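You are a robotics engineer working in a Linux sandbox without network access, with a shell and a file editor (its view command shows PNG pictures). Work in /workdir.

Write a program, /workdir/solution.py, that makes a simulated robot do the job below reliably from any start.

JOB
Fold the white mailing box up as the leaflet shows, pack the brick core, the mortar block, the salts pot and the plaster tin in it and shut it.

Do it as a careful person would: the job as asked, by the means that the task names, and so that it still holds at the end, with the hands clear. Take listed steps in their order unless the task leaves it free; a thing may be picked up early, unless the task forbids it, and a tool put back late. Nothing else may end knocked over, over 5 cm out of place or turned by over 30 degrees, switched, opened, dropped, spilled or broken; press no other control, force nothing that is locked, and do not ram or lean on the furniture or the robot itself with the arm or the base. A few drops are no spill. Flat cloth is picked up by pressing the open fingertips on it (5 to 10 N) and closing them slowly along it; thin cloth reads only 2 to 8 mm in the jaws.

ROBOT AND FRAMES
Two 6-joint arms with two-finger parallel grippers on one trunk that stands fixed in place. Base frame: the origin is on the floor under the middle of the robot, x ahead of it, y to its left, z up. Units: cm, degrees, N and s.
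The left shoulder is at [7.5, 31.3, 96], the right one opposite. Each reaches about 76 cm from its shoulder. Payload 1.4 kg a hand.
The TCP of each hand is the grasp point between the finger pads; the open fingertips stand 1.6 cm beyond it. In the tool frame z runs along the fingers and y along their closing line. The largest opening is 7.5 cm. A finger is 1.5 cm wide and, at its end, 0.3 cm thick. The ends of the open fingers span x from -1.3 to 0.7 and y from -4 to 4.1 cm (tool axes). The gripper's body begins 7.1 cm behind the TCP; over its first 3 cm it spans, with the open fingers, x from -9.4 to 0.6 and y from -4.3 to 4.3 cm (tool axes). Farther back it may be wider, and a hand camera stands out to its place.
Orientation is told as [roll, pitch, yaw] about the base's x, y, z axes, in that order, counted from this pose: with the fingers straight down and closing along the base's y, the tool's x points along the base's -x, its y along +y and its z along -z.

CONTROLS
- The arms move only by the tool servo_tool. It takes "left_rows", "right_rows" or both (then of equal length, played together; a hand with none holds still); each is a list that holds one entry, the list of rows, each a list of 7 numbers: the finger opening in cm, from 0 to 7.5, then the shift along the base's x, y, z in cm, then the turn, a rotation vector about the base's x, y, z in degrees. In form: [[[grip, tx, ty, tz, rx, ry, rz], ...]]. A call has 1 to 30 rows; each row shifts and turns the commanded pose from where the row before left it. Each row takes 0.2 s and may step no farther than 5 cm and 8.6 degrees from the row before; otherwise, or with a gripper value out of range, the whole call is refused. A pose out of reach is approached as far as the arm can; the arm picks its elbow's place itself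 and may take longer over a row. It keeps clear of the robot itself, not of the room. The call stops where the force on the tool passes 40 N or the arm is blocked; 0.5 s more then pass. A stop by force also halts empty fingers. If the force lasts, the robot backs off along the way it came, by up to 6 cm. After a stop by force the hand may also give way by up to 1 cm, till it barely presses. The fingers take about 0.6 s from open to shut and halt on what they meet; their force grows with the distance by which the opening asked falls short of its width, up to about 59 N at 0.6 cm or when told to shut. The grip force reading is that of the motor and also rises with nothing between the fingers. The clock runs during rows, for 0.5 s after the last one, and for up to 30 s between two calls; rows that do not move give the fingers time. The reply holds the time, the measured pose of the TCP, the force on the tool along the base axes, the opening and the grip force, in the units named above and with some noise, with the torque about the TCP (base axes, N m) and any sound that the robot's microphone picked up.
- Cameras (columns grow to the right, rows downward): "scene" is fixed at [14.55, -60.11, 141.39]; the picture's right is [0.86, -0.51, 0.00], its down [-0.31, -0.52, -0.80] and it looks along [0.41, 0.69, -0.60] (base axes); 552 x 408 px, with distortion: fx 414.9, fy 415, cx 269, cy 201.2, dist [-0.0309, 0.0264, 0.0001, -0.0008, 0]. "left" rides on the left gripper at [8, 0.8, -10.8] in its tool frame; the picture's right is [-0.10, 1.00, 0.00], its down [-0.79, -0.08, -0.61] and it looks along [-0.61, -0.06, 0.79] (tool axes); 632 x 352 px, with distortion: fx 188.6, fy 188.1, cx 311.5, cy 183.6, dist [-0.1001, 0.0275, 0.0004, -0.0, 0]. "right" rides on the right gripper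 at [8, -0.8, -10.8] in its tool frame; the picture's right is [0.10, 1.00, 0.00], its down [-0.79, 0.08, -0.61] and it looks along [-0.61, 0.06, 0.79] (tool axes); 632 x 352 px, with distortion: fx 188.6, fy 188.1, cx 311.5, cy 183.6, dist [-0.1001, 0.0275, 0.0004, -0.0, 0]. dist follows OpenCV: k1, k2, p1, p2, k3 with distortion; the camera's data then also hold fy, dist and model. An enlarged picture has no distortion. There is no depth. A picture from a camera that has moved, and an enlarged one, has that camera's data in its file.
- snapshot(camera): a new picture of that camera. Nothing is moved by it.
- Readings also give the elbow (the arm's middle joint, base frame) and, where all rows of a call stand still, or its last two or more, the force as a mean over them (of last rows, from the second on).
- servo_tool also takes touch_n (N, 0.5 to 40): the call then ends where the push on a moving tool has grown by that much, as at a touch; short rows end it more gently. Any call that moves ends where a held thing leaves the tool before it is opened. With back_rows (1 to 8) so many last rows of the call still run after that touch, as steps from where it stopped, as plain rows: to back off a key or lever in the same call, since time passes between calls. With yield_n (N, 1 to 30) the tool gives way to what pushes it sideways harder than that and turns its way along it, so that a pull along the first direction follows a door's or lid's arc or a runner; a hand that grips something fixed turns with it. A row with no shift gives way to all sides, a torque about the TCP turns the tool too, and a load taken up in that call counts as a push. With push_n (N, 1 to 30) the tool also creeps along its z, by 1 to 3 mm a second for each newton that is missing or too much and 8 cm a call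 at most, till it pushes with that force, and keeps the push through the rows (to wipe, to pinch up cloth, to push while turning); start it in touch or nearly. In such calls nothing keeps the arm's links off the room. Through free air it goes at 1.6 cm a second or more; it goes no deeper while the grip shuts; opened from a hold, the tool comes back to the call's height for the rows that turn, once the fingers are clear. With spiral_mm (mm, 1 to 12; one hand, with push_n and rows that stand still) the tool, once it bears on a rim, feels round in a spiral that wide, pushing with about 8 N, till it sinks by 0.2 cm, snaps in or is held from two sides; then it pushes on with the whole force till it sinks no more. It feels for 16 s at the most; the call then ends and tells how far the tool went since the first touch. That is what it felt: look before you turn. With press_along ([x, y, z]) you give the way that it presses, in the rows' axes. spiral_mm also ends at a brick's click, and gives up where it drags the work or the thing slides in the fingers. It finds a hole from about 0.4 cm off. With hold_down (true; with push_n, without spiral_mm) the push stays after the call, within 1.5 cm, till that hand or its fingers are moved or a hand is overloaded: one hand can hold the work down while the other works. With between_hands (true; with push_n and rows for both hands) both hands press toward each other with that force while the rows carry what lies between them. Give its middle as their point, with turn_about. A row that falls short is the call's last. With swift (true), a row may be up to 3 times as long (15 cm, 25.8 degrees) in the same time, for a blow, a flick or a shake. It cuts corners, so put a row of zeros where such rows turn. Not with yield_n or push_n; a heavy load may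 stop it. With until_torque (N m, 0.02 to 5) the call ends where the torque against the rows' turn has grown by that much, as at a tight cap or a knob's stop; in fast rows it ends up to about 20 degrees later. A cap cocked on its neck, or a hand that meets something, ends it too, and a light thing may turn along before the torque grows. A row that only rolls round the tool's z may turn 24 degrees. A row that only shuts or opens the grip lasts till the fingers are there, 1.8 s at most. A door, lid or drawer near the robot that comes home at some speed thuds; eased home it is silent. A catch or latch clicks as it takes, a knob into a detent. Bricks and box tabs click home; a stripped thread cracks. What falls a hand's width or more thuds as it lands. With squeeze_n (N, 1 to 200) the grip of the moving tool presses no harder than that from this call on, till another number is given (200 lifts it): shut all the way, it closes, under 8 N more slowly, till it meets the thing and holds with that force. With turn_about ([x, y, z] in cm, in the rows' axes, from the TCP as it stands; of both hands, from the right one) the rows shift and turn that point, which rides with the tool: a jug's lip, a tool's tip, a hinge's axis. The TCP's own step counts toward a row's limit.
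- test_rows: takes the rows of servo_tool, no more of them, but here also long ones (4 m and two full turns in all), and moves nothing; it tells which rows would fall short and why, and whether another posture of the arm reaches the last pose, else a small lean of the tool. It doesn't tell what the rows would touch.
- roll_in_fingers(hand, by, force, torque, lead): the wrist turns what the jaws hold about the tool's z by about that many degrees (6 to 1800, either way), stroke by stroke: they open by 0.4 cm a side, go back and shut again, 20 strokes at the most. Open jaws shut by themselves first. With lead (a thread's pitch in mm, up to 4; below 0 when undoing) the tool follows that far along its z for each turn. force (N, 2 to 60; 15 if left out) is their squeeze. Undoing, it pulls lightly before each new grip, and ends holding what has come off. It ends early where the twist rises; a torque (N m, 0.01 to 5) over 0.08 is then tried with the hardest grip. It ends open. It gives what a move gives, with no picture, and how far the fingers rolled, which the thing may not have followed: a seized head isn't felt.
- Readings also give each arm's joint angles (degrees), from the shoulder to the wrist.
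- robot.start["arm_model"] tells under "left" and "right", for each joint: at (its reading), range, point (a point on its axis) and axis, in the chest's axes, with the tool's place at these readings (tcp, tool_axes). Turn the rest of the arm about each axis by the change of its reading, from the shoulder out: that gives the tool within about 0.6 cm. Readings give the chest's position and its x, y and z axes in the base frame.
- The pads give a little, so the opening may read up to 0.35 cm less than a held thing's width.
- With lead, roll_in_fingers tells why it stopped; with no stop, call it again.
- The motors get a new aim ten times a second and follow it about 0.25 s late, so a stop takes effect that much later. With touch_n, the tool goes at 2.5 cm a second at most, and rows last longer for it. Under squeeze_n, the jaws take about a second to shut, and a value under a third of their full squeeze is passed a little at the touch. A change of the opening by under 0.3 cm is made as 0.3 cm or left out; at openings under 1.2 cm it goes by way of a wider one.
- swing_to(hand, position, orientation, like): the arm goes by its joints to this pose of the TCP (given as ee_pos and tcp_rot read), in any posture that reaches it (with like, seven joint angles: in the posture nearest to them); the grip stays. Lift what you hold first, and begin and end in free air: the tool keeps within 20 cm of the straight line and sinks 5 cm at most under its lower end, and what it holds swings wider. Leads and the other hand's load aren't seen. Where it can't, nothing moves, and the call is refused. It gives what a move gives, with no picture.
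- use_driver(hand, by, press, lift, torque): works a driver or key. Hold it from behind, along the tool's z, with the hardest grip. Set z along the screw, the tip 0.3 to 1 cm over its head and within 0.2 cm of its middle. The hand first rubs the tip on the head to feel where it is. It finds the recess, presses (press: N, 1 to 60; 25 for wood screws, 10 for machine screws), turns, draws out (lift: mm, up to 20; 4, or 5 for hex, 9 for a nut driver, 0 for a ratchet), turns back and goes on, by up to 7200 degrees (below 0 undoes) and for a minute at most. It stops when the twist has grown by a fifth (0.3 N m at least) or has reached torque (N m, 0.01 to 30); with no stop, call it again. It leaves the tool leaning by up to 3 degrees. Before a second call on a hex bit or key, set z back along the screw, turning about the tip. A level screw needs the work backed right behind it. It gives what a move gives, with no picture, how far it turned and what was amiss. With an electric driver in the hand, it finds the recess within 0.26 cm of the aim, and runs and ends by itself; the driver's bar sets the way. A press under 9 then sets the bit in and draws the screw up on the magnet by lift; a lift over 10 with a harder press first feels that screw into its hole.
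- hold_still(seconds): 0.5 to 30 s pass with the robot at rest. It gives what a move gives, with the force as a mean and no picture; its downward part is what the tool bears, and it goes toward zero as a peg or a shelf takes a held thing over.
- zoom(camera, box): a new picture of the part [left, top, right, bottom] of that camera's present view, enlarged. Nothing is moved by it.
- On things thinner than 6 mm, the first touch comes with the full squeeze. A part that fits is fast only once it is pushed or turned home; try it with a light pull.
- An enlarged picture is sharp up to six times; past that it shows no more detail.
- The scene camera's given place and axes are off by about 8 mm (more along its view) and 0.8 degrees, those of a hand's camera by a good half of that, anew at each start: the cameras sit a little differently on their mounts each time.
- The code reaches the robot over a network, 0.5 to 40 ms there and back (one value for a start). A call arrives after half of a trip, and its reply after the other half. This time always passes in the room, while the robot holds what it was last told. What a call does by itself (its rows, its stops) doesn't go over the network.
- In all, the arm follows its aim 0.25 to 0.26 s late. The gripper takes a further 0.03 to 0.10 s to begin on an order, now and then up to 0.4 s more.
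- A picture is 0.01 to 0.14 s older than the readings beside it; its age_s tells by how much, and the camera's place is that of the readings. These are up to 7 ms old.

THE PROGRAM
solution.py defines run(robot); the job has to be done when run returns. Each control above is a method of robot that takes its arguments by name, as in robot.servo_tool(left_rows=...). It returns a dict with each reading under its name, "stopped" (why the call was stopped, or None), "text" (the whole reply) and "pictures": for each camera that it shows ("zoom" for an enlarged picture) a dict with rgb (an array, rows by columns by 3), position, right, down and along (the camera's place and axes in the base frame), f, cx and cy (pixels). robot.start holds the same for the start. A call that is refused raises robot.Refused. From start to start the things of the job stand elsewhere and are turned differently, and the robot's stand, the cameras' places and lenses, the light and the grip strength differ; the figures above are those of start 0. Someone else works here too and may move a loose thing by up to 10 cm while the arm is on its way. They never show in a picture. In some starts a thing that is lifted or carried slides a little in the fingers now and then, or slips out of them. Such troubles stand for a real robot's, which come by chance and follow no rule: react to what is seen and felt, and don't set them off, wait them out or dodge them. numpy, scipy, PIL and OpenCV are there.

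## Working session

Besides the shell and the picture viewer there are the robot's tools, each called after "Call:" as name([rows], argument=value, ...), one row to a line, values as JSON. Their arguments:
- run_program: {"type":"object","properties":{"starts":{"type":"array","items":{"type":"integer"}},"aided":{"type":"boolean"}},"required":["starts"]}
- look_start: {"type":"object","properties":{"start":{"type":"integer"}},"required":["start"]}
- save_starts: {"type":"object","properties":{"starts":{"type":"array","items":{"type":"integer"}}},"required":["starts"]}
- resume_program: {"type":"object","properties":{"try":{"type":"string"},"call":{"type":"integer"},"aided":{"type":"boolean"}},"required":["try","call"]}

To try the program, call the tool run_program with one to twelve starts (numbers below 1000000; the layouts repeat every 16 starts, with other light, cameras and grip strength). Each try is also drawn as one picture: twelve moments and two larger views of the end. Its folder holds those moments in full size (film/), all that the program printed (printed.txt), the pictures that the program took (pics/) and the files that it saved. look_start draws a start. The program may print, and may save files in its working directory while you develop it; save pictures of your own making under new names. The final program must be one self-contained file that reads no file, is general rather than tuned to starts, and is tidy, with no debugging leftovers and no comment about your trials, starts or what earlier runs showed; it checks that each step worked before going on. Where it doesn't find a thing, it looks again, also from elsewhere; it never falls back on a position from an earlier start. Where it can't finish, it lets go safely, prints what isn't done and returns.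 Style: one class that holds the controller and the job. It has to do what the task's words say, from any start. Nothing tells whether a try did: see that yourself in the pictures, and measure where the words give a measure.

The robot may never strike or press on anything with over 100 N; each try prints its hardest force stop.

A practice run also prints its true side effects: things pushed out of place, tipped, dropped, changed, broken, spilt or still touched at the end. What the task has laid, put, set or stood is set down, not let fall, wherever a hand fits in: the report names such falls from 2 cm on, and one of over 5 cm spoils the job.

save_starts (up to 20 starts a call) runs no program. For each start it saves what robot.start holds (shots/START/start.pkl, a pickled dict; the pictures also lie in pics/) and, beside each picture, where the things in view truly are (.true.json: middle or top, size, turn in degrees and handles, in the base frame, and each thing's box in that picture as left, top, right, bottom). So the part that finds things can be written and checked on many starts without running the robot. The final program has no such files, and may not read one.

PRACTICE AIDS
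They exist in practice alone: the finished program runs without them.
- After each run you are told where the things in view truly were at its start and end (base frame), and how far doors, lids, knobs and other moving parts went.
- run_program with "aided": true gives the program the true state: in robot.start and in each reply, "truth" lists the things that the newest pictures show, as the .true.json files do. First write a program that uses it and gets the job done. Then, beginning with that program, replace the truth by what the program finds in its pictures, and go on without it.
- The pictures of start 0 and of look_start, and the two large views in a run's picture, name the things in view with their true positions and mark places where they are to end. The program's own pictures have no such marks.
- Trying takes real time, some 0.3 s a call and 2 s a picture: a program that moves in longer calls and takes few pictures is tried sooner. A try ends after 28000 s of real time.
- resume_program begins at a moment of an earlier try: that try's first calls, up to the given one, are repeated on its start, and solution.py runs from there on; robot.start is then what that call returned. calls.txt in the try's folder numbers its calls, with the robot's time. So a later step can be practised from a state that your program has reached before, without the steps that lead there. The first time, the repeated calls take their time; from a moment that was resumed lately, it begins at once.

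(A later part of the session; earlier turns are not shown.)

Call:
run_program(starts=[96,97,99,100,101,102,103,104,105,107,110,111], aided=true)

```text
start 96: the program ran to its end; ended at 1603 s after 937 calls; force stops 0; side effects: none; picture: runs/073_start96/film.png
truly, at the start (base frame, cm): white mailing box middle [47.0, 8.0, 74.1], turned 15.0 degrees; brick core middle [72.1, 39.1, 75.4], turned 20.0 degrees; white mailing box inside top [46.9, 8.2, 74.3], turned 15.0 degrees; mortar block middle [63.8, 52.3, 75.4], turned -166.0 degrees; salts pot middle [64.5, -23.9, 75.5], turned 43.0 degrees; plaster tin middle [45.7, -28.1, 75.3], turned 17.0 degrees; white mailing box left lid wing middle [30.2, 24.9, 74.1], turned to 0.0 degrees (shut 90.0, open 0.0); white mailing box lid middle [41.7, 27.7, 74.1], turned to 0.0 degrees (shut 90.0, open 0.0); white mailing box lid flap middle [39.2, 36.8, 74.1], turned to 0.0 degrees (shut 90.0, open 0.0); white mailing box back wall middle [44.2, 18.1, 74.1], turned to -0.0 degrees (shut 90.0, open 0.0); white mailing box left back ear middle [31.8, 14.6, 74.1], turned to 0.0 degrees (shut 90.0, open 0.0); white mailing box right lid wing middle [53.0, 31.1, 74.1], turned to 0.0 degrees (shut 90.0, open 0.0); white mailing box right back ear middle [56.7, 21.3, 74.1], turned to 0.0 degrees (shut 90.0, open 0.0); white mailing box left side middle [34.5, 4.7, 74.1], turned to 0.0 degrees (shut 90.0, open 0.0); white mailing box right side middle [59.4, 11.4, 74.1], turned to 0.0 degrees (shut 90.0, open 0.0); white mailing box front wall middle [49.7, -2.0, 74.1], turned to -0.0 degrees (shut 90.0, open 0.0)
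truly, at the end (base frame, cm): white mailing box middle [51.6, -6.5, 74.1], turned 14.0 degrees; white mailing box left front ear middle [46.3, -15.4, 76.9], turned to 89.6 degrees (shut 90.0, open 0.0); white mailing box left side middle [41.7, -8.9, 76.9], turned to 89.7 degrees (shut 90.0, open 0.0); white mailing box left lid wing middle [42.2, -8.3, 77.2], turned to 93.6 degrees (shut 90.0, open 0.0); white mailing box wall top middle [53.3, -13.6, 79.7], turned to 88.8 degrees (shut 90.0, open 0.0); white mailing box front wall middle [53.4, -13.9, 76.9], turned to 89.5 degrees (shut 90.0, open 0.0); white mailing box inner wall middle [53.2, -13.3, 77.0], turned to 90.5 degrees (shut 90.0, open 0.0); white mailing box lid flap middle [53.1, -12.8, 76.7], turned to 85.3 degrees (shut 90.0, open 0.0)
truly, parts that move: white mailing box left lid wing turns from 90 (shut) to 0 (open) degrees: 0 at the start, 0 to 157.5 on the way, 93.6 at the end; white mailing box lid turns from 90 (shut) to 0 (open) degrees: 0 at the start, -1.7 to 94.5 on the way, 94.5 at the end; white mailing box lid flap turns from 90 (shut) to 0 (open) degrees: 0 at the start, -18.7 to 117.5 on the way, 85.3 at the end; white mailing box back wall turns from 90 (shut) to 0 (open) degrees: -0 at the start, -1.4 to 90.5 on the way, 87.9 at the end; white mailing box left back ear turns from 90 (shut) to 0 (open) degrees: 0 at the start, -70.5 to 159.1 on the way, 89.5 at the end; white mailing box right lid wing turns from 90 (shut) to 0 (open) degrees: 0 at the start, 0 to 158.4 on the way, 94.1 at the end; white mailing box right back ear turns from 90 (shut) to 0 (open) degrees: 0 at the start, -23.2 to 147.4 on the way, 89.5 at the end; white mailing box left side turns from 90 (shut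) to 0 (open) degrees: 0 at the start, 0 to 158.5 on the way, 89.7 at the end

start 97: the program ran to its end; ended at 1419 s after 809 calls; force stops 0; side effects: none; picture: runs/073_start97/film.png
truly, at the start (base frame, cm): white mailing box middle [43.1, -2.1, 74.1], turned 24.0 degrees; brick core middle [45.5, 30.0, 75.4], turned -48.0 degrees; white mailing box inside top [43.0, -1.9, 74.3], turned 24.0 degrees; mortar block middle [50.8, 41.9, 75.4], turned 145.0 degrees; salts pot middle [40.0, -48.0, 75.5], turned 76.0 degrees; plaster tin middle [30.7, -33.3, 75.3], turned 85.0 degrees; white mailing box left front ear middle [35.4, -16.7, 74.1], turned to -0.0 degrees (shut 90.0, open 0.0); white mailing box lid middle [34.9, 16.5, 74.1], turned to -0.0 degrees (shut 90.0, open 0.0); white mailing box left lid wing middle [24.0, 12.0, 74.1], turned to 0.0 degrees (shut 90.0, open 0.0); white mailing box back wall middle [38.9, 7.4, 74.1], turned to -0.0 degrees (shut 90.0, open 0.0); white mailing box left side middle [31.3, -7.3, 74.1], turned to 0.0 degrees (shut 90.0, open 0.0); white mailing box left back ear middle [27.2, 2.1, 74.1], turned to 0.0 degrees (shut 90.0, open 0.0); white mailing box front wall middle [47.3, -11.6, 74.1], turned to -0.0 degrees (shut 90.0, open 0.0); white mailing box wall top middle [48.6, -14.5, 74.1], turned to -0.0 degrees (shut 90.0, open 0.0); white mailing box lid flap middle [31.1, 25.1, 74.1], turned to 0.0 degrees (shut 90.0, open 0.0); white mailing box inner wall middle [49.8, -17.3, 74.1], turned to -0.0 degrees (shut 90.0, open 0.0)
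truly, at the end (base frame, cm): white mailing box middle [54.5, -7.8, 74.1], turned 20.0 degrees
truly, parts that move: white mailing box left front ear turns from 90 (shut) to 0 (open) degrees: -0 at the start, -69.3 to 164.1 on the way, 89.6 at the end; white mailing box lid turns from 90 (shut) to 0 (open) degrees: -0 at the start, -0.8 to 94.7 on the way, 94.7 at the end; white mailing box left lid wing turns from 90 (shut) to 0 (open) degrees: 0 at the start, 0 to 154.6 on the way, 92.3 at the end; white mailing box back wall turns from 90 (shut) to 0 (open) degrees: -0 at the start, -1.3 to 90.5 on the way, 87.9 at the end; white mailing box left side turns from 90 (shut) to 0 (open) degrees: 0 at the start, 0 to 158.1 on the way, 91.1 at the end; white mailing box left back ear turns from 90 (shut) to 0 (open) degrees: 0 at the start, -69.3 to 168.6 on the way, 90.6 at the end; white mailing box front wall turns from 90 (shut) to 0 (open) degrees: -0 at the start, -0 to 90.7 on the way, 89.5 at the end; white mailing box wall top turns from 90 (shut) to 0 (open) degrees: -0 at the start, -0 to 96 on the way, 87.8 at the end

start 99: the program ran to its end; ended at 1884 s after 1036 calls; force stops 0; side effects: none; picture: runs/073_start99/film.png
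truly, at the start (base frame, cm): white mailing box middle [50.1, 3.3, 74.1], turned -29.0 degrees; brick core middle [59.4, 38.1, 75.4], turned -84.0 degrees; mortar block middle [35.7, 22.5, 75.4], turned 105.0 degrees; salts pot middle [38.7, -24.9, 75.5], turned -95.0 degrees; plaster tin middle [62.0, -42.4, 75.3], turned -1.0 degrees; white mailing box left side middle [38.9, 9.7, 74.1], turned to 0.0 degrees (shut 90.0, open 0.0); white mailing box left back ear middle [43.9, 18.6, 74.1], turned to 0.0 degrees (shut 90.0, open 0.0); white mailing box inner wall middle [42.0, -11.1, 74.1], turned to -0.0 degrees (shut 90.0, open 0.0); white mailing box wall top middle [43.5, -8.4, 74.1], turned to -0.0 degrees (shut 90.0, open 0.0); white mailing box left front ear middle [33.9, 0.8, 74.1], turned to -0.0 degrees (shut 90.0, open 0.0); white mailing box front wall middle [45.0, -5.7, 74.1], turned to -0.0 degrees (shut 90.0, open 0.0); white mailing box left lid wing middle [50.0, 27.1, 74.1], turned to 0.0 degrees (shut 90.0, open 0.0); white mailing box back wall middle [55.3, 12.4, 74.1], turned to -0.0 degrees (shut 90.0, open 0.0); white mailing box lid middle [60.1, 21.0, 74.1], turned to 0.0 degrees (shut 90.0, open 0.0); white mailing box right front ear middle [56.3, -11.9, 74.1], turned to -0.0 degrees (shut 90.0, open 0.0); white mailing box lid flap middle [64.8, 29.2, 74.1], turned to 0.0 degrees (shut 90.0, open 0.0)
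truly, at the end (base frame, cm): white mailing box middle [48.9, -12.8, 74.1], turned 8.0 degrees; white mailing box wall top middle [49.9, -20.1, 79.7], turned to 89.6 degrees (shut 90.0, open 0.0); white mailing box left side middle [38.9, -14.2, 76.9], turned to 91.4 degrees (shut 90.0, open 0.0); white mailing box left lid wing middle [39.3, -13.6, 77.2], turned to 93.7 degrees (shut 90.0, open 0.0); white mailing box front wall middle [49.9, -20.4, 76.9], turned to 89.5 degrees (shut 90.0, open 0.0); white mailing box inner wall middle [49.8, -19.7, 76.9], turned to 89.6 degrees (shut 90.0, open 0.0); white mailing box lid flap middle [49.8, -19.2, 76.7], turned to 85.0 degrees (shut 90.0, open 0.0); white mailing box lid middle [48.8, -12.1, 79.3], turned to 94.8 degrees (shut 90.0, open 0.0); white mailing box right front ear middle [57.0, -19.0, 76.9], turned to 89.6 degrees (shut 90.0, open 0.0); white mailing box back wall middle [47.8, -5.1, 76.9], turned to 87.9 degrees (shut 90.0, open 0.0)
truly, parts that move: white mailing box left side turns from 90 (shut) to 0 (open) degrees: 0 at the start, 0 to 158.6 on the way, 91.4 at the end; white mailing box left back ear turns from 90 (shut) to 0 (open) degrees: 0 at the start, -70.7 to 162.9 on the way, 89.5 at the end; white mailing box inner wall turns from 90 (shut) to 0 (open) degrees: -0 at the start, -0 to 100.9 on the way, 89.6 at the end; white mailing box wall top turns from 90 (shut) to 0 (open) degrees: -0 at the start, -0 to 95.2 on the way, 89.6 at the end; white mailing box left front ear turns from 90 (shut) to 0 (open) degrees: -0 at the start, -70.7 to 166.6 on the way, 89.6 at the end; white mailing box front wall turns from 90 (shut) to 0 (open) degrees: -0 at the start, -0.1 to 90.8 on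 the way, 89.5 at the end; white mailing box left lid wing turns from 90 (shut) to 0 (open) degrees: 0 at the start, 0 to 157.5 on the way, 93.7 at the end; white mailing box back wall turns from 90 (shut) to 0 (open) degrees: -0 at the start, -1.4 to 90.5 on the way, 87.9 at the end

start 100: the program ran to its end; ended at 1544 s after 871 calls; force stops 0; side effects: none; picture: runs/073_start100/film.png
truly, at the start (base frame, cm): white mailing box middle [38.9, 5.5, 74.1], turned -15.0 degrees; brick core middle [36.5, 40.1, 75.4], turned 109.0 degrees; white mailing box inside top [38.9, 5.7, 74.3], turned -15.0 degrees; mortar block middle [25.3, 44.5, 75.4], turned -167.0 degrees; salts pot middle [56.6, -30.0, 75.5], turned -125.0 degrees; plaster tin middle [38.5, -29.1, 75.3], turned -86.0 degrees; white mailing box inner wall middle [34.7, -10.5, 74.1], turned to -0.0 degrees (shut 90.0, open 0.0); white mailing box wall top middle [35.5, -7.6, 74.1], turned to -0.0 degrees (shut 90.0, open 0.0); white mailing box front wall middle [36.3, -4.6, 74.1], turned to -0.0 degrees (shut 90.0, open 0.0); white mailing box back wall middle [41.5, 15.6, 74.1], turned to -0.0 degrees (shut 90.0, open 0.0); white mailing box left back ear middle [29.0, 18.7, 74.1], turned to 0.0 degrees (shut 90.0, open 0.0); white mailing box left lid wing middle [32.6, 28.5, 74.1], turned to 0.0 degrees (shut 90.0, open 0.0); white mailing box lid middle [44.0, 25.2, 74.1], turned to 0.0 degrees (shut 90.0, open 0.0); white mailing box left front ear middle [23.8, -1.2, 74.1], turned to -0.0 degrees (shut 90.0, open 0.0); white mailing box left side middle [26.4, 8.8, 74.1], turned to 0.0 degrees (shut 90.0, open 0.0); white mailing box lid flap middle [46.3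, 34.3, 74.1], turned to 0.0 degrees (shut 90.0, open 0.0)
truly, at the end (base frame, cm): white mailing box middle [42.6, -17.1, 74.1], turned 1.0 degrees; white mailing box inside top [42.6, -16.9, 74.3], turned 1.0 degrees
truly, parts that move: white mailing box inner wall turns from 90 (shut) to 0 (open) degrees: -0 at the start, -0 to 111.1 on the way, 97.1 at the end; white mailing box wall top turns from 90 (shut) to 0 (open) degrees: -0 at the start, -0 to 97.2 on the way, 82.1 at the end; white mailing box front wall turns from 90 (shut) to 0 (open) degrees: -0 at the start, -0 to 90.6 on the way, 89.5 at the end; white mailing box back wall turns from 90 (shut) to 0 (open) degrees: -0 at the start, -1.4 to 90.5 on the way, 87.9 at the end; white mailing box left back ear turns from 90 (shut) to 0 (open) degrees: 0 at the start, -27.7 to 151.4 on the way, 89.5 at the end; white mailing box left lid wing turns from 90 (shut) to 0 (open) degrees: 0 at the start, 0 to 157.3 on the way, 92 at the end; white mailing box lid turns from 90 (shut) to 0 (open) degrees: 0 at the start, -0.7 to 94.8 on the way, 94.8 at the end; white mailing box left front ear turns from 90 (shut) to 0 (open) degrees: -0 at the start, -27.8 to 152.1 on the way, 89.6 at the end

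start 101: the program did not end by itself; ended at 513 s after 301 calls; force stops 0; side effects: none; picture: runs/073_start101/film.png
truly, at the start (base frame, cm): white mailing box middle [52.8, 8.8, 74.1], turned 19.0 degrees; brick core middle [49.1, 48.3, 75.4], turned 93.0 degrees; white mailing box inside top [52.8, 9.0, 74.3], turned 19.0 degrees; mortar block middle [69.9, 46.1, 75.4], turned 148.0 degrees; salts pot middle [68.3, -27.4, 75.5], turned -77.0 degrees; plaster tin middle [52.6, -27.5, 75.3], turned 103.0 degrees; white mailing box left lid wing middle [34.9, 24.5, 74.1], turned to 0.0 degrees (shut 90.0, open 0.0); white mailing box lid middle [46.1, 28.0, 74.1], turned to 0.0 degrees (shut 90.0, open 0.0); white mailing box left back ear middle [37.3, 14.3, 74.1], turned to 0.0 degrees (shut 90.0, open 0.0); white mailing box lid flap middle [43.0, 37.0, 74.1], turned to 0.0 degrees (shut 90.0, open 0.0); white mailing box back wall middle [49.4, 18.7, 74.1], turned to -0.0 degrees (shut 90.0, open 0.0); white mailing box left side middle [40.6, 4.6, 74.1], turned to 0.0 degrees (shut 90.0, open 0.0); white mailing box right lid wing middle [57.2, 32.2, 74.1], turned to 0.0 degrees (shut 90.0, open 0.0); white mailing box right back ear middle [61.6, 22.8, 74.1], turned to 0.0 degrees (shut 90.0, open 0.0); white mailing box left front ear middle [44.0, -5.1, 74.1], turned to -0.0 degrees (shut 90.0, open 0.0); white mailing box right side middle [65.0, 13.1, 74.1], turned to 0.0 degrees (shut 90.0, open 0.0)
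truly, at the end (base frame, cm): white mailing box middle [42.2, 8.5, 74.2], turned 97.0 degrees; white mailing box inside top [42.0, 8.5, 74.3], turned 97.0 degrees; mortar block middle [69.9, 46.1, 75.4], turned 148.0 degrees; salts pot middle [68.3, -27.4, 75.5], turned -77.0 degrees; plaster tin middle [52.6, -27.5, 75.3], turned 103.0 degrees; white mailing box right side middle [41.0, 18.4, 76.9], turned to 94.3 degrees (shut 90.0, open 0.0); white mailing box right back ear middle [31.3, 19.1, 77.0], turned to -40.0 degrees (shut 90.0, open 0.0); white mailing box right front ear middle [48.4, 16.3, 76.7], turned to 94.0 degrees (shut 90.0, open 0.0); white mailing box back wall middle [31.8, 7.3, 74.1], turned to -1.2 degrees (shut 90.0, open 0.0); white mailing box front wall middle [52.5, 9.7, 74.2], turned to 0.0 degrees (shut 90.0, open 0.0); white mailing box right lid wing middle [20.3, 17.8, 73.7], turned to 0.3 degrees (shut 90.0, open 0.0); white mailing box wall top middle [55.6, 10.1, 74.2], turned to 1.2 degrees (shut 90.0, open 0.0); white mailing box left side middle [43.4, -1.4, 76.9], turned to 94.5 degrees (shut 90.0, open 0.0); white mailing box inner wall middle [58.6, 10.4, 74.3], turned to 1.2 degrees (shut 90.0, open 0.0); white mailing box lid middle [22.0, 6.1, 73.7], turned to -1.4 degrees (shut 90.0, open 0.0); white mailing box left back ear middle [34.1, -4.4, 77.1], turned to -40.1 degrees (shut 90.0, open 0.0)
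truly, parts that move: white mailing box left lid wing turns from 90 (shut) to 0 (open) degrees: 0 at the start, 0 to 0 on the way, 0 at the end; white mailing box lid turns from 90 (shut) to 0 (open) degrees: 0 at the start, -1.5 to 0.2 on the way, -1.4 at the end; white mailing box left back ear turns from 90 (shut) to 0 (open) degrees: 0 at the start, -71.9 to 0 on the way, -40.1 at the end; white mailing box lid flap turns from 90 (shut) to 0 (open) degrees: 0 at the start, 0 to 0 on the way, 0 at the end; white mailing box back wall turns from 90 (shut) to 0 (open) degrees: -0 at the start, -1.2 to 2.1 on the way, -1.2 at the end; white mailing box left side turns from 90 (shut) to 0 (open) degrees: 0 at the start, 0 to 158.9 on the way, 94.5 at the end; white mailing box right lid wing turns from 90 (shut) to 0 (open) degrees: 0 at the start, 0 to 0.3 on the way, 0.3 at the end; white mailing box right back ear turns from 90 (shut) to 0 (open) degrees: 0 at the start, -70.7 to 0.1 on the way, -40 at the end

start 102: the program did not end by itself; ended at 501 s after 287 calls; force stops 0; side effects: none; picture: runs/073_start102/film.png
truly, at the start (base frame, cm): white mailing box middle [51.1, 3.8, 74.1], turned 26.0 degrees; brick core middle [31.9, 38.5, 75.4], turned -84.0 degrees; white mailing box inside top [51.0, 3.9, 74.3], turned 26.0 degrees; mortar block middle [52.0, 43.0, 75.4], turned 3.0 degrees; salts pot middle [41.3, -32.2, 75.5], turned 2.0 degrees; plaster tin middle [66.3, -30.6, 75.3], turned -144.0 degrees; white mailing box left lid wing middle [31.4, 17.1, 74.1], turned to 0.0 degrees (shut 90.0, open 0.0); white mailing box lid middle [42.1, 22.0, 74.1], turned to 0.0 degrees (shut 90.0, open 0.0); white mailing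 box left front ear middle [44.1, -11.2, 74.1], turned to -0.0 degrees (shut 90.0, open 0.0); white mailing box lid flap middle [37.9, 30.5, 74.1], turned to 0.0 degrees (shut 90.0, open 0.0); white mailing box left side middle [39.5, -2.0, 74.1], turned to 0.0 degrees (shut 90.0, open 0.0); white mailing box left back ear middle [35.0, 7.2, 74.1], turned to 0.0 degrees (shut 90.0, open 0.0); white mailing box back wall middle [46.5, 13.1, 74.1], turned to -0.0 degrees (shut 90.0, open 0.0); white mailing box right lid wing middle [52.5, 27.5, 74.1], turned to 0.0 degrees (shut 90.0, open 0.0); white mailing box front wall middle [55.7, -5.6, 74.1], turned to -0.0 degrees (shut 90.0, open 0.0); white mailing box wall top middle [57.1, -8.4, 74.1], turned to -0.0 degrees (shut 90.0, open 0.0)
truly, at the end (base frame, cm): white mailing box middle [41.9, -3.2, 74.2], turned -7.0 degrees; brick core middle [31.9, 38.5, 75.4], turned -84.0 degrees; white mailing box inside top [41.9, -3.0, 74.3], turned -7.0 degrees; salts pot middle [41.3, -32.2, 75.5], turned 2.0 degrees; plaster tin middle [66.3, -30.6, 75.3], turned -144.0 degrees; white mailing box right front ear middle [48.3, -11.5, 77.1], turned to 87.5 degrees (shut 90.0, open 0.0); white mailing box back wall middle [43.2, 7.2, 74.1], turned to -0.0 degrees (shut 90.0, open 0.0); white mailing box front wall middle [40.5, -13.5, 74.1], turned to -0.0 degrees (shut 90.0, open 0.0); white mailing box wall top middle [40.1, -16.6, 74.1], turned to 0.0 degrees (shut 90.0, open 0.0); white mailing box inner wall middle [39.8, -19.6, 74.2], turned to -0.0 degrees (shut 90.0, open 0.0); white mailing box right side middle [52.2, -4.5, 76.9], turned to 86.0 degrees (shut 90.0, open 0.0); white mailing box left back ear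 middle [31.6, 8.0, 77.0], turned to -35.5 degrees (shut 90.0, open 0.0); white mailing box right back ear middle [55.4, 4.6, 76.8], turned to -43.9 degrees (shut 90.0, open 0.0); white mailing box left side middle [32.0, -1.9, 76.9], turned to 93.4 degrees (shut 90.0, open 0.0); white mailing box lid middle [44.5, 17.0, 74.1], turned to 0.0 degrees (shut 90.0, open 0.0); white mailing box left front ear middle [29.0, -11.3, 77.0], turned to -35.6 degrees (shut 90.0, open 0.0)
truly, parts that move: white mailing box left lid wing turns from 90 (shut) to 0 (open) degrees: 0 at the start, 0 to 0 on the way, 0 at the end; white mailing box lid turns from 90 (shut) to 0 (open) degrees: 0 at the start, 0 to 0 on the way, 0 at the end; white mailing box left front ear turns from 90 (shut) to 0 (open) degrees: -0 at the start, -65.4 to -0 on the way, -35.6 at the end; white mailing box lid flap turns from 90 (shut) to 0 (open) degrees: 0 at the start, 0 to 0 on the way, 0 at the end; white mailing box left side turns from 90 (shut) to 0 (open) degrees: 0 at the start, 0 to 156.9 on the way, 93.4 at the end; white mailing box left back ear turns from 90 (shut) to 0 (open) degrees: 0 at the start, -65.3 to 0 on the way, -35.5 at the end; white mailing box back wall turns from 90 (shut) to 0 (open) degrees: -0 at the start, -0.1 to -0 on the way, -0 at the end; white mailing box right lid wing turns from 90 (shut) to 0 (open) degrees: 0 at the start, 0 to 0.2 on the way, 0.2 at the end

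start 103: the program ran to its end; ended at 1385 s after 774 calls; force stops 0; side effects: none; picture: runs/073_start103/film.png
truly, at the start (base frame, cm): white mailing box middle [39.1, 1.2, 74.1], turned -4.0 degrees; brick core middle [49.7, 40.2, 75.4], turned -179.0 degrees; white mailing box inside top [39.1, 1.4, 74.3], turned -4.0 degrees; mortar block middle [50.3, 50.4, 75.4], turned 10.0 degrees; salts pot middle [42.4, -36.2, 75.5], turned -155.0 degrees; plaster tin middle [35.8, -25.7, 75.3], turned 140.0 degrees; white mailing box front wall middle [38.3, -9.2, 74.1], turned to -0.0 degrees (shut 90.0, open 0.0); white mailing box lid middle [40.5, 21.5, 74.1], turned to 0.0 degrees (shut 90.0, open 0.0); white mailing box wall top middle [38.1, -12.3, 74.1], turned to -0.0 degrees (shut 90.0, open 0.0); white mailing box left front ear middle [25.5, -8.1, 74.1], turned to -0.0 degrees (shut 90.0, open 0.0); white mailing box left lid wing middle [28.8, 22.7, 74.1], turned to 0.0 degrees (shut 90.0, open 0.0); white mailing box back wall middle [39.8, 11.6, 74.1], turned to -0.0 degrees (shut 90.0, open 0.0); white mailing box inner wall middle [37.9, -15.3, 74.1], turned to -0.0 degrees (shut 90.0, open 0.0); white mailing box left back ear middle [26.9, 12.4, 74.1], turned to 0.0 degrees (shut 90.0, open 0.0); white mailing box left side middle [26.2, 2.1, 74.1], turned to 0.0 degrees (shut 90.0, open 0.0); white mailing box lid flap middle [41.2, 30.9, 74.1], turned to 0.0 degrees (shut 90.0, open 0.0)
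truly, at the end (base frame, cm): white mailing box middle [51.3, -5.2, 74.1], turned 17.0 degrees; white mailing box left front ear middle [46.6, -14.4, 76.8], turned to 89.6 degrees (shut 90.0, open 0.0); white mailing box left side middle [41.7, -8.2, 76.9], turned to 91.4 degrees (shut 90.0, open 0.0); white mailing box left lid wing middle [42.0, -7.6, 77.2], turned to 92.1 degrees (shut 90.0, open 0.0); white mailing box wall top middle [53.5, -12.3, 79.7], turned to 90.1 degrees (shut 90.0, open 0.0); white mailing box front wall middle [53.6, -12.6, 76.9], turned to 89.5 degrees (shut 90.0, open 0.0); white mailing box inner wall middle [53.4, -11.9, 76.9], turned to 89.1 degrees (shut 90.0, open 0.0); white mailing box lid flap middle [53.2, -11.5, 76.7], turned to 85.0 degrees (shut 90.0, open 0.0)
truly, parts that move: white mailing box front wall turns from 90 (shut) to 0 (open) degrees: -0 at the start, -0 to 90.6 on the way, 89.5 at the end; white mailing box lid turns from 90 (shut) to 0 (open) degrees: 0 at the start, -1.1 to 94.8 on the way, 94.8 at the end; white mailing box wall top turns from 90 (shut) to 0 (open) degrees: -0 at the start, -0 to 98.7 on the way, 90.1 at the end; white mailing box left front ear turns from 90 (shut) to 0 (open) degrees: -0 at the start, -71.1 to 156.8 on the way, 89.6 at the end; white mailing box left lid wing turns from 90 (shut) to 0 (open) degrees: 0 at the start, 0 to 157.5 on the way, 92.1 at the end; white mailing box back wall turns from 90 (shut) to 0 (open) degrees: -0 at the start, -2.3 to 90.5 on the way, 87.9 at the end; white mailing box inner wall turns from 90 (shut) to 0 (open) degrees: -0 at the start, -0 to 108.2 on the way, 89.1 at the end; white mailing box left back ear turns from 90 (shut) to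 0 (open) degrees: 0 at the start, -71 to 149.5 on the way, 89.5 at the end

start 104: the program ran to its end; ended at 1579 s after 868 calls; force stops 0; side effects: none; picture: runs/073_start104/film.png
truly, at the start (base frame, cm): white mailing box middle [34.5, -4.3, 74.1], turned -4.0 degrees; brick core middle [30.4, 44.7, 75.4], turned -50.0 degrees; white mailing box inside top [34.6, -4.1, 74.3], turned -4.0 degrees; mortar block middle [28.7, 33.0, 75.4], turned -94.0 degrees; salts pot middle [45.8, -27.7, 75.5], turned -62.0 degrees; plaster tin middle [36.7, -35.8, 75.3], turned -37.0 degrees; white mailing box lid middle [36.1, 16.0, 74.1], turned to 0.0 degrees (shut 90.0, open 0.0); white mailing box back wall middle [35.3, 6.1, 74.1], turned to -0.0 degrees (shut 90.0, open 0.0); white mailing box left lid wing middle [24.4, 17.2, 74.1], turned to 0.0 degrees (shut 90.0, open 0.0); white mailing box left back ear middle [22.5, 6.9, 74.1], turned to 0.0 degrees (shut 90.0, open 0.0); white mailing box lid flap middle [36.8, 25.4, 74.1], turned to 0.0 degrees (shut 90.0, open 0.0); white mailing box right lid wing middle [47.9, 15.4, 74.1], turned to 0.0 degrees (shut 90.0, open 0.0); white mailing box left side middle [21.7, -3.3, 74.1], turned to 0.0 degrees (shut 90.0, open 0.0); white mailing box right back ear middle [48.2, 4.9, 74.1], turned to 0.0 degrees (shut 90.0, open 0.0); white mailing box left front ear middle [20.9, -13.6, 74.1], turned to -0.0 degrees (shut 90.0, open 0.0); white mailing box front wall middle [33.8, -14.7, 74.1], turned to -0.0 degrees (shut 90.0, open 0.0)
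truly, at the end (base frame, cm): white mailing box middle [48.2, -11.0, 74.1], turned 8.0 degrees
truly, parts that move: white mailing box lid turns from 90 (shut) to 0 (open) degrees: 0 at the start, -2.4 to 94.8 on the way, 94.8 at the end; white mailing box back wall turns from 90 (shut) to 0 (open) degrees: -0 at the start, -1.5 to 90.5 on the way, 87.9 at the end; white mailing box left lid wing turns from 90 (shut) to 0 (open) degrees: 0 at the start, 0 to 157.2 on the way, 93.2 at the end; white mailing box left back ear turns from 90 (shut) to 0 (open) degrees: 0 at the start, -67.6 to 162.2 on the way, 89.5 at the end; white mailing box lid flap turns from 90 (shut) to 0 (open) degrees: 0 at the start, -10.1 to 115.3 on the way, 85 at the end; white mailing box right lid wing turns from 90 (shut) to 0 (open) degrees: 0 at the start, 0 to 153.5 on the way, 91.4 at the end; white mailing box left side turns from 90 (shut) to 0 (open) degrees: 0 at the start, 0 to 157.6 on the way, 90.6 at the end; white mailing box right back ear turns from 90 (shut) to 0 (open) degrees: 0 at the start, -69.7 to 153.2 on the way, 89.5 at the end

start 105: the program ran to its end; ended at 1427 s after 816 calls; force stops 0; side effects: none; picture: runs/073_start105/film.png
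truly, at the start (base frame, cm): white mailing box middle [34.8, -6.1, 74.1], turned 35.0 degrees; brick core middle [30.9, 33.1, 75.4], turned 28.0 degrees; white mailing box inside top [34.7, -6.0, 74.3], turned 35.0 degrees; mortar block middle [54.2, 32.6, 75.4], turned -105.0 degrees; salts pot middle [44.9, -38.0, 75.5], turned 83.0 degrees; plaster tin middle [28.2, -36.4, 75.3], turned 119.0 degrees; white mailing box right lid wing middle [32.6, 17.6, 74.1], turned to 0.0 degrees (shut 90.0, open 0.0); white mailing box lid middle [23.2, 10.5, 74.1], turned to -0.0 degrees (shut 90.0, open 0.0); white mailing box right back ear middle [39.5, 9.7, 74.1], turned to 0.0 degrees (shut 90.0, open 0.0); white mailing box back wall middle [28.8, 2.4, 74.1], turned to -0.0 degrees (shut 90.0, open 0.0); white mailing box lid flap middle [17.8, 18.3, 74.1], turned to 0.0 degrees (shut 90.0, open 0.0); white mailing box left front ear middle [30.1, -21.9, 74.1], turned to -0.0 degrees (shut 90.0, open 0.0); white mailing box left side middle [24.2, -13.5, 74.1], turned to 0.0 degrees (shut 90.0, open 0.0); white mailing box right side middle [45.4, 1.3, 74.1], turned to -0.0 degrees (shut 90.0, open 0.0); white mailing box left lid wing middle [13.3, 4.1, 74.1], turned to 0.0 degrees (shut 90.0, open 0.0); white mailing box front wall middle [40.7, -14.7, 74.1], turned to -0.0 degrees (shut 90.0, open 0.0)
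truly, at the end (base frame, cm): white mailing box left side middle [39.5, -9.5, 76.9], turned to 90.4 degrees (shut 90.0, open 0.0); white mailing box left lid wing middle [39.7, -9.0, 77.3], turned to 88.7 degrees (shut 90.0, open 0.0); white mailing box wall top middle [51.2, -13.9, 79.7], turned to 89.0 degrees (shut 90.0, open 0.0); white mailing box front wall middle [51.3, -14.2, 76.9], turned to 89.5 degrees (shut 90.0, open 0.0); white mailing box inner wall middle [51.1, -13.6, 77.0], turned to 90.3 degrees (shut 90.0, open 0.0); white mailing box lid flap middle [50.9, -13.1, 76.9], turned to 86.0 degrees (shut 90.0, open 0.0); white mailing box lid middle [49.1, -6.2, 79.4], turned to 93.8 degrees (shut 90.0, open 0.0); white mailing box left back ear middle [40.4, -1.6, 76.9], turned to 89.5 degrees (shut 90.0, open 0.0)
truly, parts that move: white mailing box right lid wing turns from 90 (shut) to 0 (open) degrees: 0 at the start, 0 to 157.6 on the way, 93.4 at the end; white mailing box lid turns from 90 (shut) to 0 (open) degrees: -0 at the start, -0.5 to 93.8 on the way, 93.8 at the end; white mailing box right back ear turns from 90 (shut) to 0 (open) degrees: 0 at the start, -21.4 to 147.9 on the way, 89.5 at the end; white mailing box back wall turns from 90 (shut) to 0 (open) degrees: -0 at the start, -1.4 to 90.5 on the way, 87.8 at the end; white mailing box lid flap turns from 90 (shut) to 0 (open) degrees: 0 at the start, -19.2 to 112.2 on the way, 86 at the end; white mailing box left front ear turns from 90 (shut) to 0 (open) degrees: -0 at the start, -65.3 to 154.6 on the way, 89.6 at the end; white mailing box left side turns from 90 (shut) to 0 (open) degrees: 0 at the start, 0 to 157.9 on the way, 90.4 at the end; white mailing box right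 side turns from 90 (shut) to 0 (open) degrees: -0 at the start, -0 to 143.9 on the way, 89.5 at the end

start 107: the program ran to its end; ended at 1479 s after 839 calls; force stops 0; side effects: none; picture: runs/073_start107/film.png
truly, at the start (base frame, cm): white mailing box middle [44.8, 5.5, 74.1], turned -24.0 degrees; brick core middle [54.5, 42.9, 75.4], turned 170.0 degrees; white mailing box inside top [44.8, 5.7, 74.3], turned -24.0 degrees; mortar block middle [47.2, 49.0, 75.4], turned 3.0 degrees; salts pot middle [45.1, -22.5, 75.5], turned 48.0 degrees; plaster tin middle [33.0, -27.0, 75.3], turned -119.0 degrees; white mailing box inner wall middle [38.1, -9.6, 74.1], turned to -0.0 degrees (shut 90.0, open 0.0); white mailing box wall top middle [39.3, -6.9, 74.1], turned to -0.0 degrees (shut 90.0, open 0.0); white mailing box front wall middle [40.6, -4.0, 74.1], turned to -0.0 degrees (shut 90.0, open 0.0); white mailing box left front ear middle [28.8, 1.3, 74.1], turned to -0.0 degrees (shut 90.0, open 0.0); white mailing box right front ear middle [52.4, -9.1, 74.1], turned to -0.0 degrees (shut 90.0, open 0.0); white mailing box left side middle [32.9, 10.7, 74.1], turned to 0.0 degrees (shut 90.0, open 0.0); white mailing box right side middle [56.6, 0.3, 74.1], turned to 0.0 degrees (shut 90.0, open 0.0); white mailing box back wall middle [48.9, 15.1, 74.1], turned to -0.0 degrees (shut 90.0, open 0.0); white mailing box left back ear middle [37.1, 20.1, 74.1], turned to 0.0 degrees (shut 90.0, open 0.0); white mailing box left lid wing middle [42.3, 29.2, 74.1], turned to 0.0 degrees (shut 90.0, open 0.0)
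truly, at the end (base frame, cm): white mailing box middle [52.3, -3.2, 74.1], turned 19.0 degrees; white mailing box left side middle [42.7, -6.4, 76.9], turned to 91.3 degrees (shut 90.0, open 0.0); white mailing box left lid wing middle [43.1, -5.8, 77.2], turned to 92.9 degrees (shut 90.0, open 0.0); white mailing box wall top middle [54.7, -10.1, 79.7], turned to 86.5 degrees (shut 90.0, open 0.0); white mailing box front wall middle [54.8, -10.4, 76.9], turned to 89.5 degrees (shut 90.0, open 0.0); white mailing box inner wall middle [54.5, -9.7, 77.0], turned to 92.7 degrees (shut 90.0, open 0.0); white mailing box lid flap middle [54.4, -9.3, 76.7], turned to 85.0 degrees (shut 90.0, open 0.0)
truly, parts that move: white mailing box inner wall turns from 90 (shut) to 0 (open) degrees: -0 at the start, -0 to 111.1 on the way, 92.7 at the end; white mailing box wall top turns from 90 (shut) to 0 (open) degrees: -0 at the start, -0 to 97.3 on the way, 86.5 at the end; white mailing box front wall turns from 90 (shut) to 0 (open) degrees: -0 at the start, -0.1 to 90.6 on the way, 89.5 at the end; white mailing box left front ear turns from 90 (shut) to 0 (open) degrees: -0 at the start, -60.3 to 154.7 on the way, 89.6 at the end; white mailing box right front ear turns from 90 (shut) to 0 (open) degrees: -0 at the start, -76.5 to 148.1 on the way, 89.6 at the end; white mailing box left side turns from 90 (shut) to 0 (open) degrees: 0 at the start, 0 to 155.3 on the way, 91.3 at the end; white mailing box right side turns from 90 (shut) to 0 (open) degrees: 0 at the start, 0 to 160.4 on the way, 90.8 at the end; white mailing box back wall turns from 90 (shut) to 0 (open) degrees: -0 at the start, -1.4 to 90.5 on the way, 87.9 at the end

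start 110: the program ran to its end; ended at 1659 s after 982 calls; force stops 0; side effects: none; picture: runs/073_start110/film.png
truly, at the start (base frame, cm): white mailing box middle [49.7, -4.2, 74.1], turned 22.0 degrees; brick core middle [44.8, 38.7, 75.4], turned 161.0 degrees; white mailing box inside top [49.6, -4.1, 74.3], turned 22.0 degrees; mortar block middle [35.7, 45.1, 75.4], turned 121.0 degrees; salts pot middle [47.5, -33.6, 75.5], turned -178.0 degrees; plaster tin middle [57.2, -36.7, 75.3], turned 135.0 degrees; white mailing box left side middle [37.7, -9.1, 74.1], turned to 0.0 degrees (shut 90.0, open 0.0); white mailing box left front ear middle [41.6, -18.6, 74.1], turned to -0.0 degrees (shut 90.0, open 0.0); white mailing box left lid wing middle [31.0, 10.5, 74.1], turned to 0.0 degrees (shut 90.0, open 0.0); white mailing box left back ear middle [33.9, 0.4, 74.1], turned to 0.0 degrees (shut 90.0, open 0.0); white mailing box lid middle [42.0, 14.6, 74.1], turned to 0.0 degrees (shut 90.0, open 0.0); white mailing box lid flap middle [38.5, 23.4, 74.1], turned to 0.0 degrees (shut 90.0, open 0.0); white mailing box back wall middle [45.8, 5.4, 74.1], turned to -0.0 degrees (shut 90.0, open 0.0); white mailing box front wall middle [53.6, -13.9, 74.1], turned to -0.0 degrees (shut 90.0, open 0.0); white mailing box wall top middle [54.8, -16.8, 74.1], turned to -0.0 degrees (shut 90.0, open 0.0); white mailing box inner wall middle [55.9, -19.6, 74.1], turned to -0.0 degrees (shut 90.0, open 0.0)
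truly, at the end (base frame, cm): white mailing box middle [49.5, -11.2, 74.1], turned 13.0 degrees
truly, parts that move: white mailing box left side turns from 90 (shut) to 0 (open) degrees: 0 at the start, 0 to 154.1 on the way, 91.3 at the end; white mailing box left front ear turns from 90 (shut) to 0 (open) degrees: -0 at the start, -56 to 164.1 on the way, 89.6 at the end; white mailing box left lid wing turns from 90 (shut) to 0 (open) degrees: 0 at the start, 0 to 157.8 on the way, 93.8 at the end; white mailing box left back ear turns from 90 (shut) to 0 (open) degrees: 0 at the start, -56 to 149.9 on the way, 89.5 at the end; white mailing box lid turns from 90 (shut) to 0 (open) degrees: 0 at the start, -2.6 to 94.8 on the way, 94.8 at the end; white mailing box lid flap turns from 90 (shut) to 0 (open) degrees: 0 at the start, -17 to 121.8 on the way, 85 at the end; white mailing box back wall turns from 90 (shut) to 0 (open) degrees: -0 at the start, -1.5 to 90.5 on the way, 87.9 at the end; white mailing box front wall turns from 90 (shut) to 0 (open) degrees: -0 at the start, -0 to 90.6 on the way, 89.5 at the end

start 111: the program ran to its end; ended at 457 s after 268 calls; force stops 0; side effects: none; picture: runs/073_start111/film.png
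truly, at the start (base frame, cm): white mailing box middle [43.5, -9.1, 74.1], turned 31.0 degrees; brick core middle [47.5, 28.5, 75.4], turned 34.0 degrees; white mailing box inside top [43.4, -9.0, 74.3], turned 31.0 degrees; mortar block middle [30.1, 30.8, 75.4], turned 28.0 degrees; salts pot middle [37.7, -31.9, 75.5], turned 67.0 degrees; plaster tin middle [51.7, -36.9, 75.3], turned 79.0 degrees; white mailing box left side middle [32.4, -15.7, 74.1], turned to 0.0 degrees (shut 90.0, open 0.0); white mailing box left lid wing middle [22.8, 2.6, 74.1], turned to 0.0 degrees (shut 90.0, open 0.0); white mailing box lid middle [33.1, 8.3, 74.1], turned to -0.0 degrees (shut 90.0, open 0.0); white mailing box left front ear middle [37.7, -24.5, 74.1], turned to -0.0 degrees (shut 90.0, open 0.0); white mailing box lid flap middle [28.2, 16.4, 74.1], turned to 0.0 degrees (shut 90.0, open 0.0); white mailing box back wall middle [38.1, -0.2, 74.1], turned to -0.0 degrees (shut 90.0, open 0.0); white mailing box left back ear middle [27.2, -6.9, 74.1], turned to 0.0 degrees (shut 90.0, open 0.0); white mailing box front wall middle [48.8, -18.1, 74.1], turned to -0.0 degrees (shut 90.0, open 0.0); white mailing box wall top middle [50.4, -20.7, 74.1], turned to -0.0 degrees (shut 90.0, open 0.0); white mailing box inner wall middle [52.0, -23.3, 74.1], turned to -0.0 degrees (shut 90.0, open 0.0)
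truly, at the end (base frame, cm): white mailing box middle [39.6, -6.3, 74.2], turned 29.0 degrees; brick core middle [47.5, 28.5, 75.4], turned 34.0 degrees; white mailing box inside top [39.5, -6.2, 74.3], turned 29.0 degrees; salts pot middle [37.7, -31.9, 75.5], turned 67.0 degrees; plaster tin middle [51.7, -36.9, 75.3], turned 79.0 degrees; white mailing box back wall middle [34.4, 2.8, 74.2], turned to 0.0 degrees (shut 90.0, open 0.0); white mailing box left side middle [28.7, -12.4, 75.7], turned to 33.6 degrees (shut 90.0, open 0.0); white mailing box right side middle [50.8, 0.0, 74.2], turned to 0.0 degrees (shut 90.0, open 0.0); white mailing box right back ear middle [45.8, 9.0, 74.2], turned to 0.0 degrees (shut 90.0, open 0.0); white mailing box left front ear middle [33.8, -21.4, 75.7], turned to 0.0 degrees (shut 90.0, open 0.0); white mailing box front wall middle [44.7, -15.4, 74.2], turned to 0.0 degrees (shut 90.0, open 0.0); white mailing box left back ear middle [23.7, -3.5, 75.7], turned to 0.0 degrees (shut 90.0, open 0.0); white mailing box right front ear middle [55.8, -8.9, 74.2], turned to 0.0 degrees (shut 90.0, open 0.0); white mailing box lid middle [29.6, 11.4, 74.2], turned to -0.0 degrees (shut 90.0, open 0.0); white mailing box wall top middle [46.2, -18.1, 74.2], turned to -0.0 degrees (shut 90.0, open 0.0); white mailing box right lid wing middle [39.7, 17.5, 74.2], turned to 0.0 degrees (shut 90.0, open 0.0)
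truly, parts that move: white mailing box left side turns from 90 (shut) to 0 (open) degrees: 0 at the start, 0 to 72.6 on the way, 33.6 at the end; white mailing box left lid wing turns from 90 (shut) to 0 (open) degrees: 0 at the start, 0 to 0 on the way, 0 at the end; white mailing box lid turns from 90 (shut) to 0 (open) degrees: -0 at the start, -0 to -0 on the way, -0 at the end; white mailing box left front ear turns from 90 (shut) to 0 (open) degrees: -0 at the start, -0 to -0 on the way, 0 at the end; white mailing box lid flap turns from 90 (shut) to 0 (open) degrees: 0 at the start, 0 to 0 on the way, 0 at the end; white mailing box back wall turns from 90 (shut) to 0 (open) degrees: -0 at the start, -0 to -0 on the way, 0 at the end; white mailing box left back ear turns from 90 (shut) to 0 (open) degrees: 0 at the start, 0 to 0 on the way, 0 at the end; white mailing box front wall turns from 90 (shut) to 0 (open) degrees: -0 at the start, -0 to -0 on the way, 0 at the end
```

```bash
cd /workdir; for n in 101 102; do echo "--- $n"; tail -n 6 runs/073_start$n/log.txt | cut -c1-200; tail -n 5 runs/073_start$n/printed.txt | cut -c1-300; tail -n 2 runs/073_start$n/calls.txt | cut -c1-200; ls runs/073_start$n | tr '\n' ' '; done; echo; grep -v "^   \." runs/073_start111/log.txt | cut -c1-170; df -h /workdir | tail -1; free -m
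```

```text
--- 101
   . c288 l z1.7 -0.6 -1.4 0.8 F 1.6 6.2 -8.3 | at=42.2,8.5,96/0
   . c289 l z1.7 -0.5 -1.4 0.8 F 2.0 6.3 -8.0 | 
   . c290 l z1.7 -0.4 -1.4 0.8 F 2.1 6.3 -8.1 | at=42.2,8.5,97/0
 c296 seen 12-0 all 429-7 fe+=91 
 c301 seen 24-0 all 402-24 fe+=93 
== 6 fold_ear back ear+ call 301 t=513 cpu=111
300 512.7 s snapshot
301 512.7 s snapshot
calls.txt film film.png log.txt looks.pkl pics printed.txt rec.pkl solution.py state1.pkl state2.pkl state3.pkl state4.pkl state5.pkl state6.pkl --- 102
   . c279 r z1.2 0.2 0.1 0.0 F -0.1 0.6 0.7 | fe+=106
   . c280 r z1.4 0.1 0.0 0.2 F 0.1 0.5 0.5 | fe+=126 s+=86
   . c281 r z1.2 0.1 -0.1 -0.2 F 0.7 0.5 0.4 | fe+=146
   . c283 r | fe+=88
 c287 seen 24-0 all 350-27 fe+=88 
== 7 fold_ear back ear+ call 287 t=501 cpu=84
286 501.3 s snapshot
287 501.3 s snapshot
calls.txt film film.png log.txt looks.pkl pics printed.txt rec.pkl solution.py state1.pkl state2.pkl state3.pkl state4.pkl state5.pkl state6.pkl state7.pkl 
== 0 survey call 0 t=0 cpu=0
 c3 card 239 18
 c4 leaflet 92
 c33 POOR FIT 350-224
 c43 sample brick core scene 0.89 47.3,27.8,21 true 47.5,28.5,34
 c43 sample mortar block scene 0.73 29.9,30.6,27 true 30.1,30.8,28
 c43 sample salts pot scene 0.79 37.1,-31.6,1 true 37.7,-31.9,67
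 c43 sample plaster tin scene 0.8 50.9,-37.0,6 true 51.7,-36.9,79
== 1 raise_side side- call 43 t=61 cpu=6
 c43 plan 4.8 r{place:1.9 slant:7.7 flip:-0.73} l{u:4.1 v:2.8 heading:-122 lean:-36 effort:0.82}
 c43 else 2.8 r{place:4.5 slant:15 flip:-0.52} l{u:2.2 v:3.5 heading:-136 lean:-30 effort:0.97} SLIDE{x:-5.5 y:3.8 turn:0}
 c43 plan 0.1 r{u:-3 v:1.2 heading:52 lean:-0.93}
 c62 seen 353-132 all 353-132 
 c62 then 2.6 r{place:4.5 slant:19 flip:-0.49} l{u:3.1 v:3.5 heading:-144 lean:-27 effort:0.99}
 c84 seen 70-16 all 234-66 s-=12 fe-=0 be-=-0 
== 2 raise_side side- AGAIN2 call 84 t=129 cpu=16
 c84 plan 5.4 r{place:3.4 slant:8.1 flip:-1} l{u:5.5 v:3.5 heading:-6.8 lean:0.13 effort:1}
 c84 else 6.5 r{place:2.9 slant:15 flip:-0.043} l{u:4.1 v:3.5 heading:-138 lean:-28 effort:0.86} SLIDE{x:-1.7 y:0.83 turn:0}
 c105 seen 89-48 all 314-93 s-=37 fe-=1 be-=-0 
 c105 plan 2.4 r{place:2.3 slant:31 spin:188 lean:6 follow:-1.7} l{u:5.3 v:3.3 heading:-53 lean:-4.9 effort:0.9}
 c129 seen 88-19 all 292-137 s-=31 fe-=1 be-=-0 
== 3 raise_side side- AGAIN3 call 129 t=225 cpu=39
 c129 plan 2.8 r{place:2.8 slant:-8.3 spin:10 lean:9.4 follow:-5.7} l{u:5.5 v:-0.64 heading:-27 lean:-8.7 effort:0.84}
 c161 seen 88-43 all 304-142 s-=30 fe-=1 be-=-0 
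== 4 raise_side side- AGAIN4 call 161 t=275 cpu=44
 c161 plan 2.8 r{place:0.8 slant:6.8 spin:15 lean:17 follow:19} l{u:5.5 v:3.5 heading:-125 lean:-29 effort:1}
 c190 seen 56-36 all 269-157 s-=40 fe-=2 be-=0 
 c195 seen 68-37 all 361-195 s-=41 fe-=2 be-=0 
== 5 raise_side side- AGAIN5 call 195 t=335 cpu=51
 c195 plan 2.3 r{place:3.5 slant:-0.57 spin:4.2 lean:20 follow:-12} l{u:1.9 v:1.5 heading:-57 lean:-2.8 effort:0.97}
 c228 seen 46-46 all 244-113 s-=36 fe-=2 be-=0 
 c233 POOR FIT 301-233
 c233 seen 36-52 all 301-233 s-=36 fe-=2 be-=1 
 c238 seen 48-2 all 311-14 s-=37 fe-=2 be-=0 
== 6 raise_side side- AGAIN6 call 238 t=409 cpu=60
 c238 plan 2.0 r{place:3.3 slant:-0.77 spin:7.4 lean:11 follow:-15} l{u:5.2 v:3.4 heading:-29 lean:-5.3 effort:0.99}
 c268 seen 74-43 all 310-136 s-=35 fe-=1 be-=-0 
STOPPED BY HARNESS
== 7 end call 268 t=457 cpu=66
LEFT 19 s-=34 at=39.6,-6.3,29/0
/dev/vda        252G   14G   68G  17% /
               total        used        free      shared  buff/cache   available
Mem:            3984         387        2972          13         873        3597
Swap:              0           0           0
```

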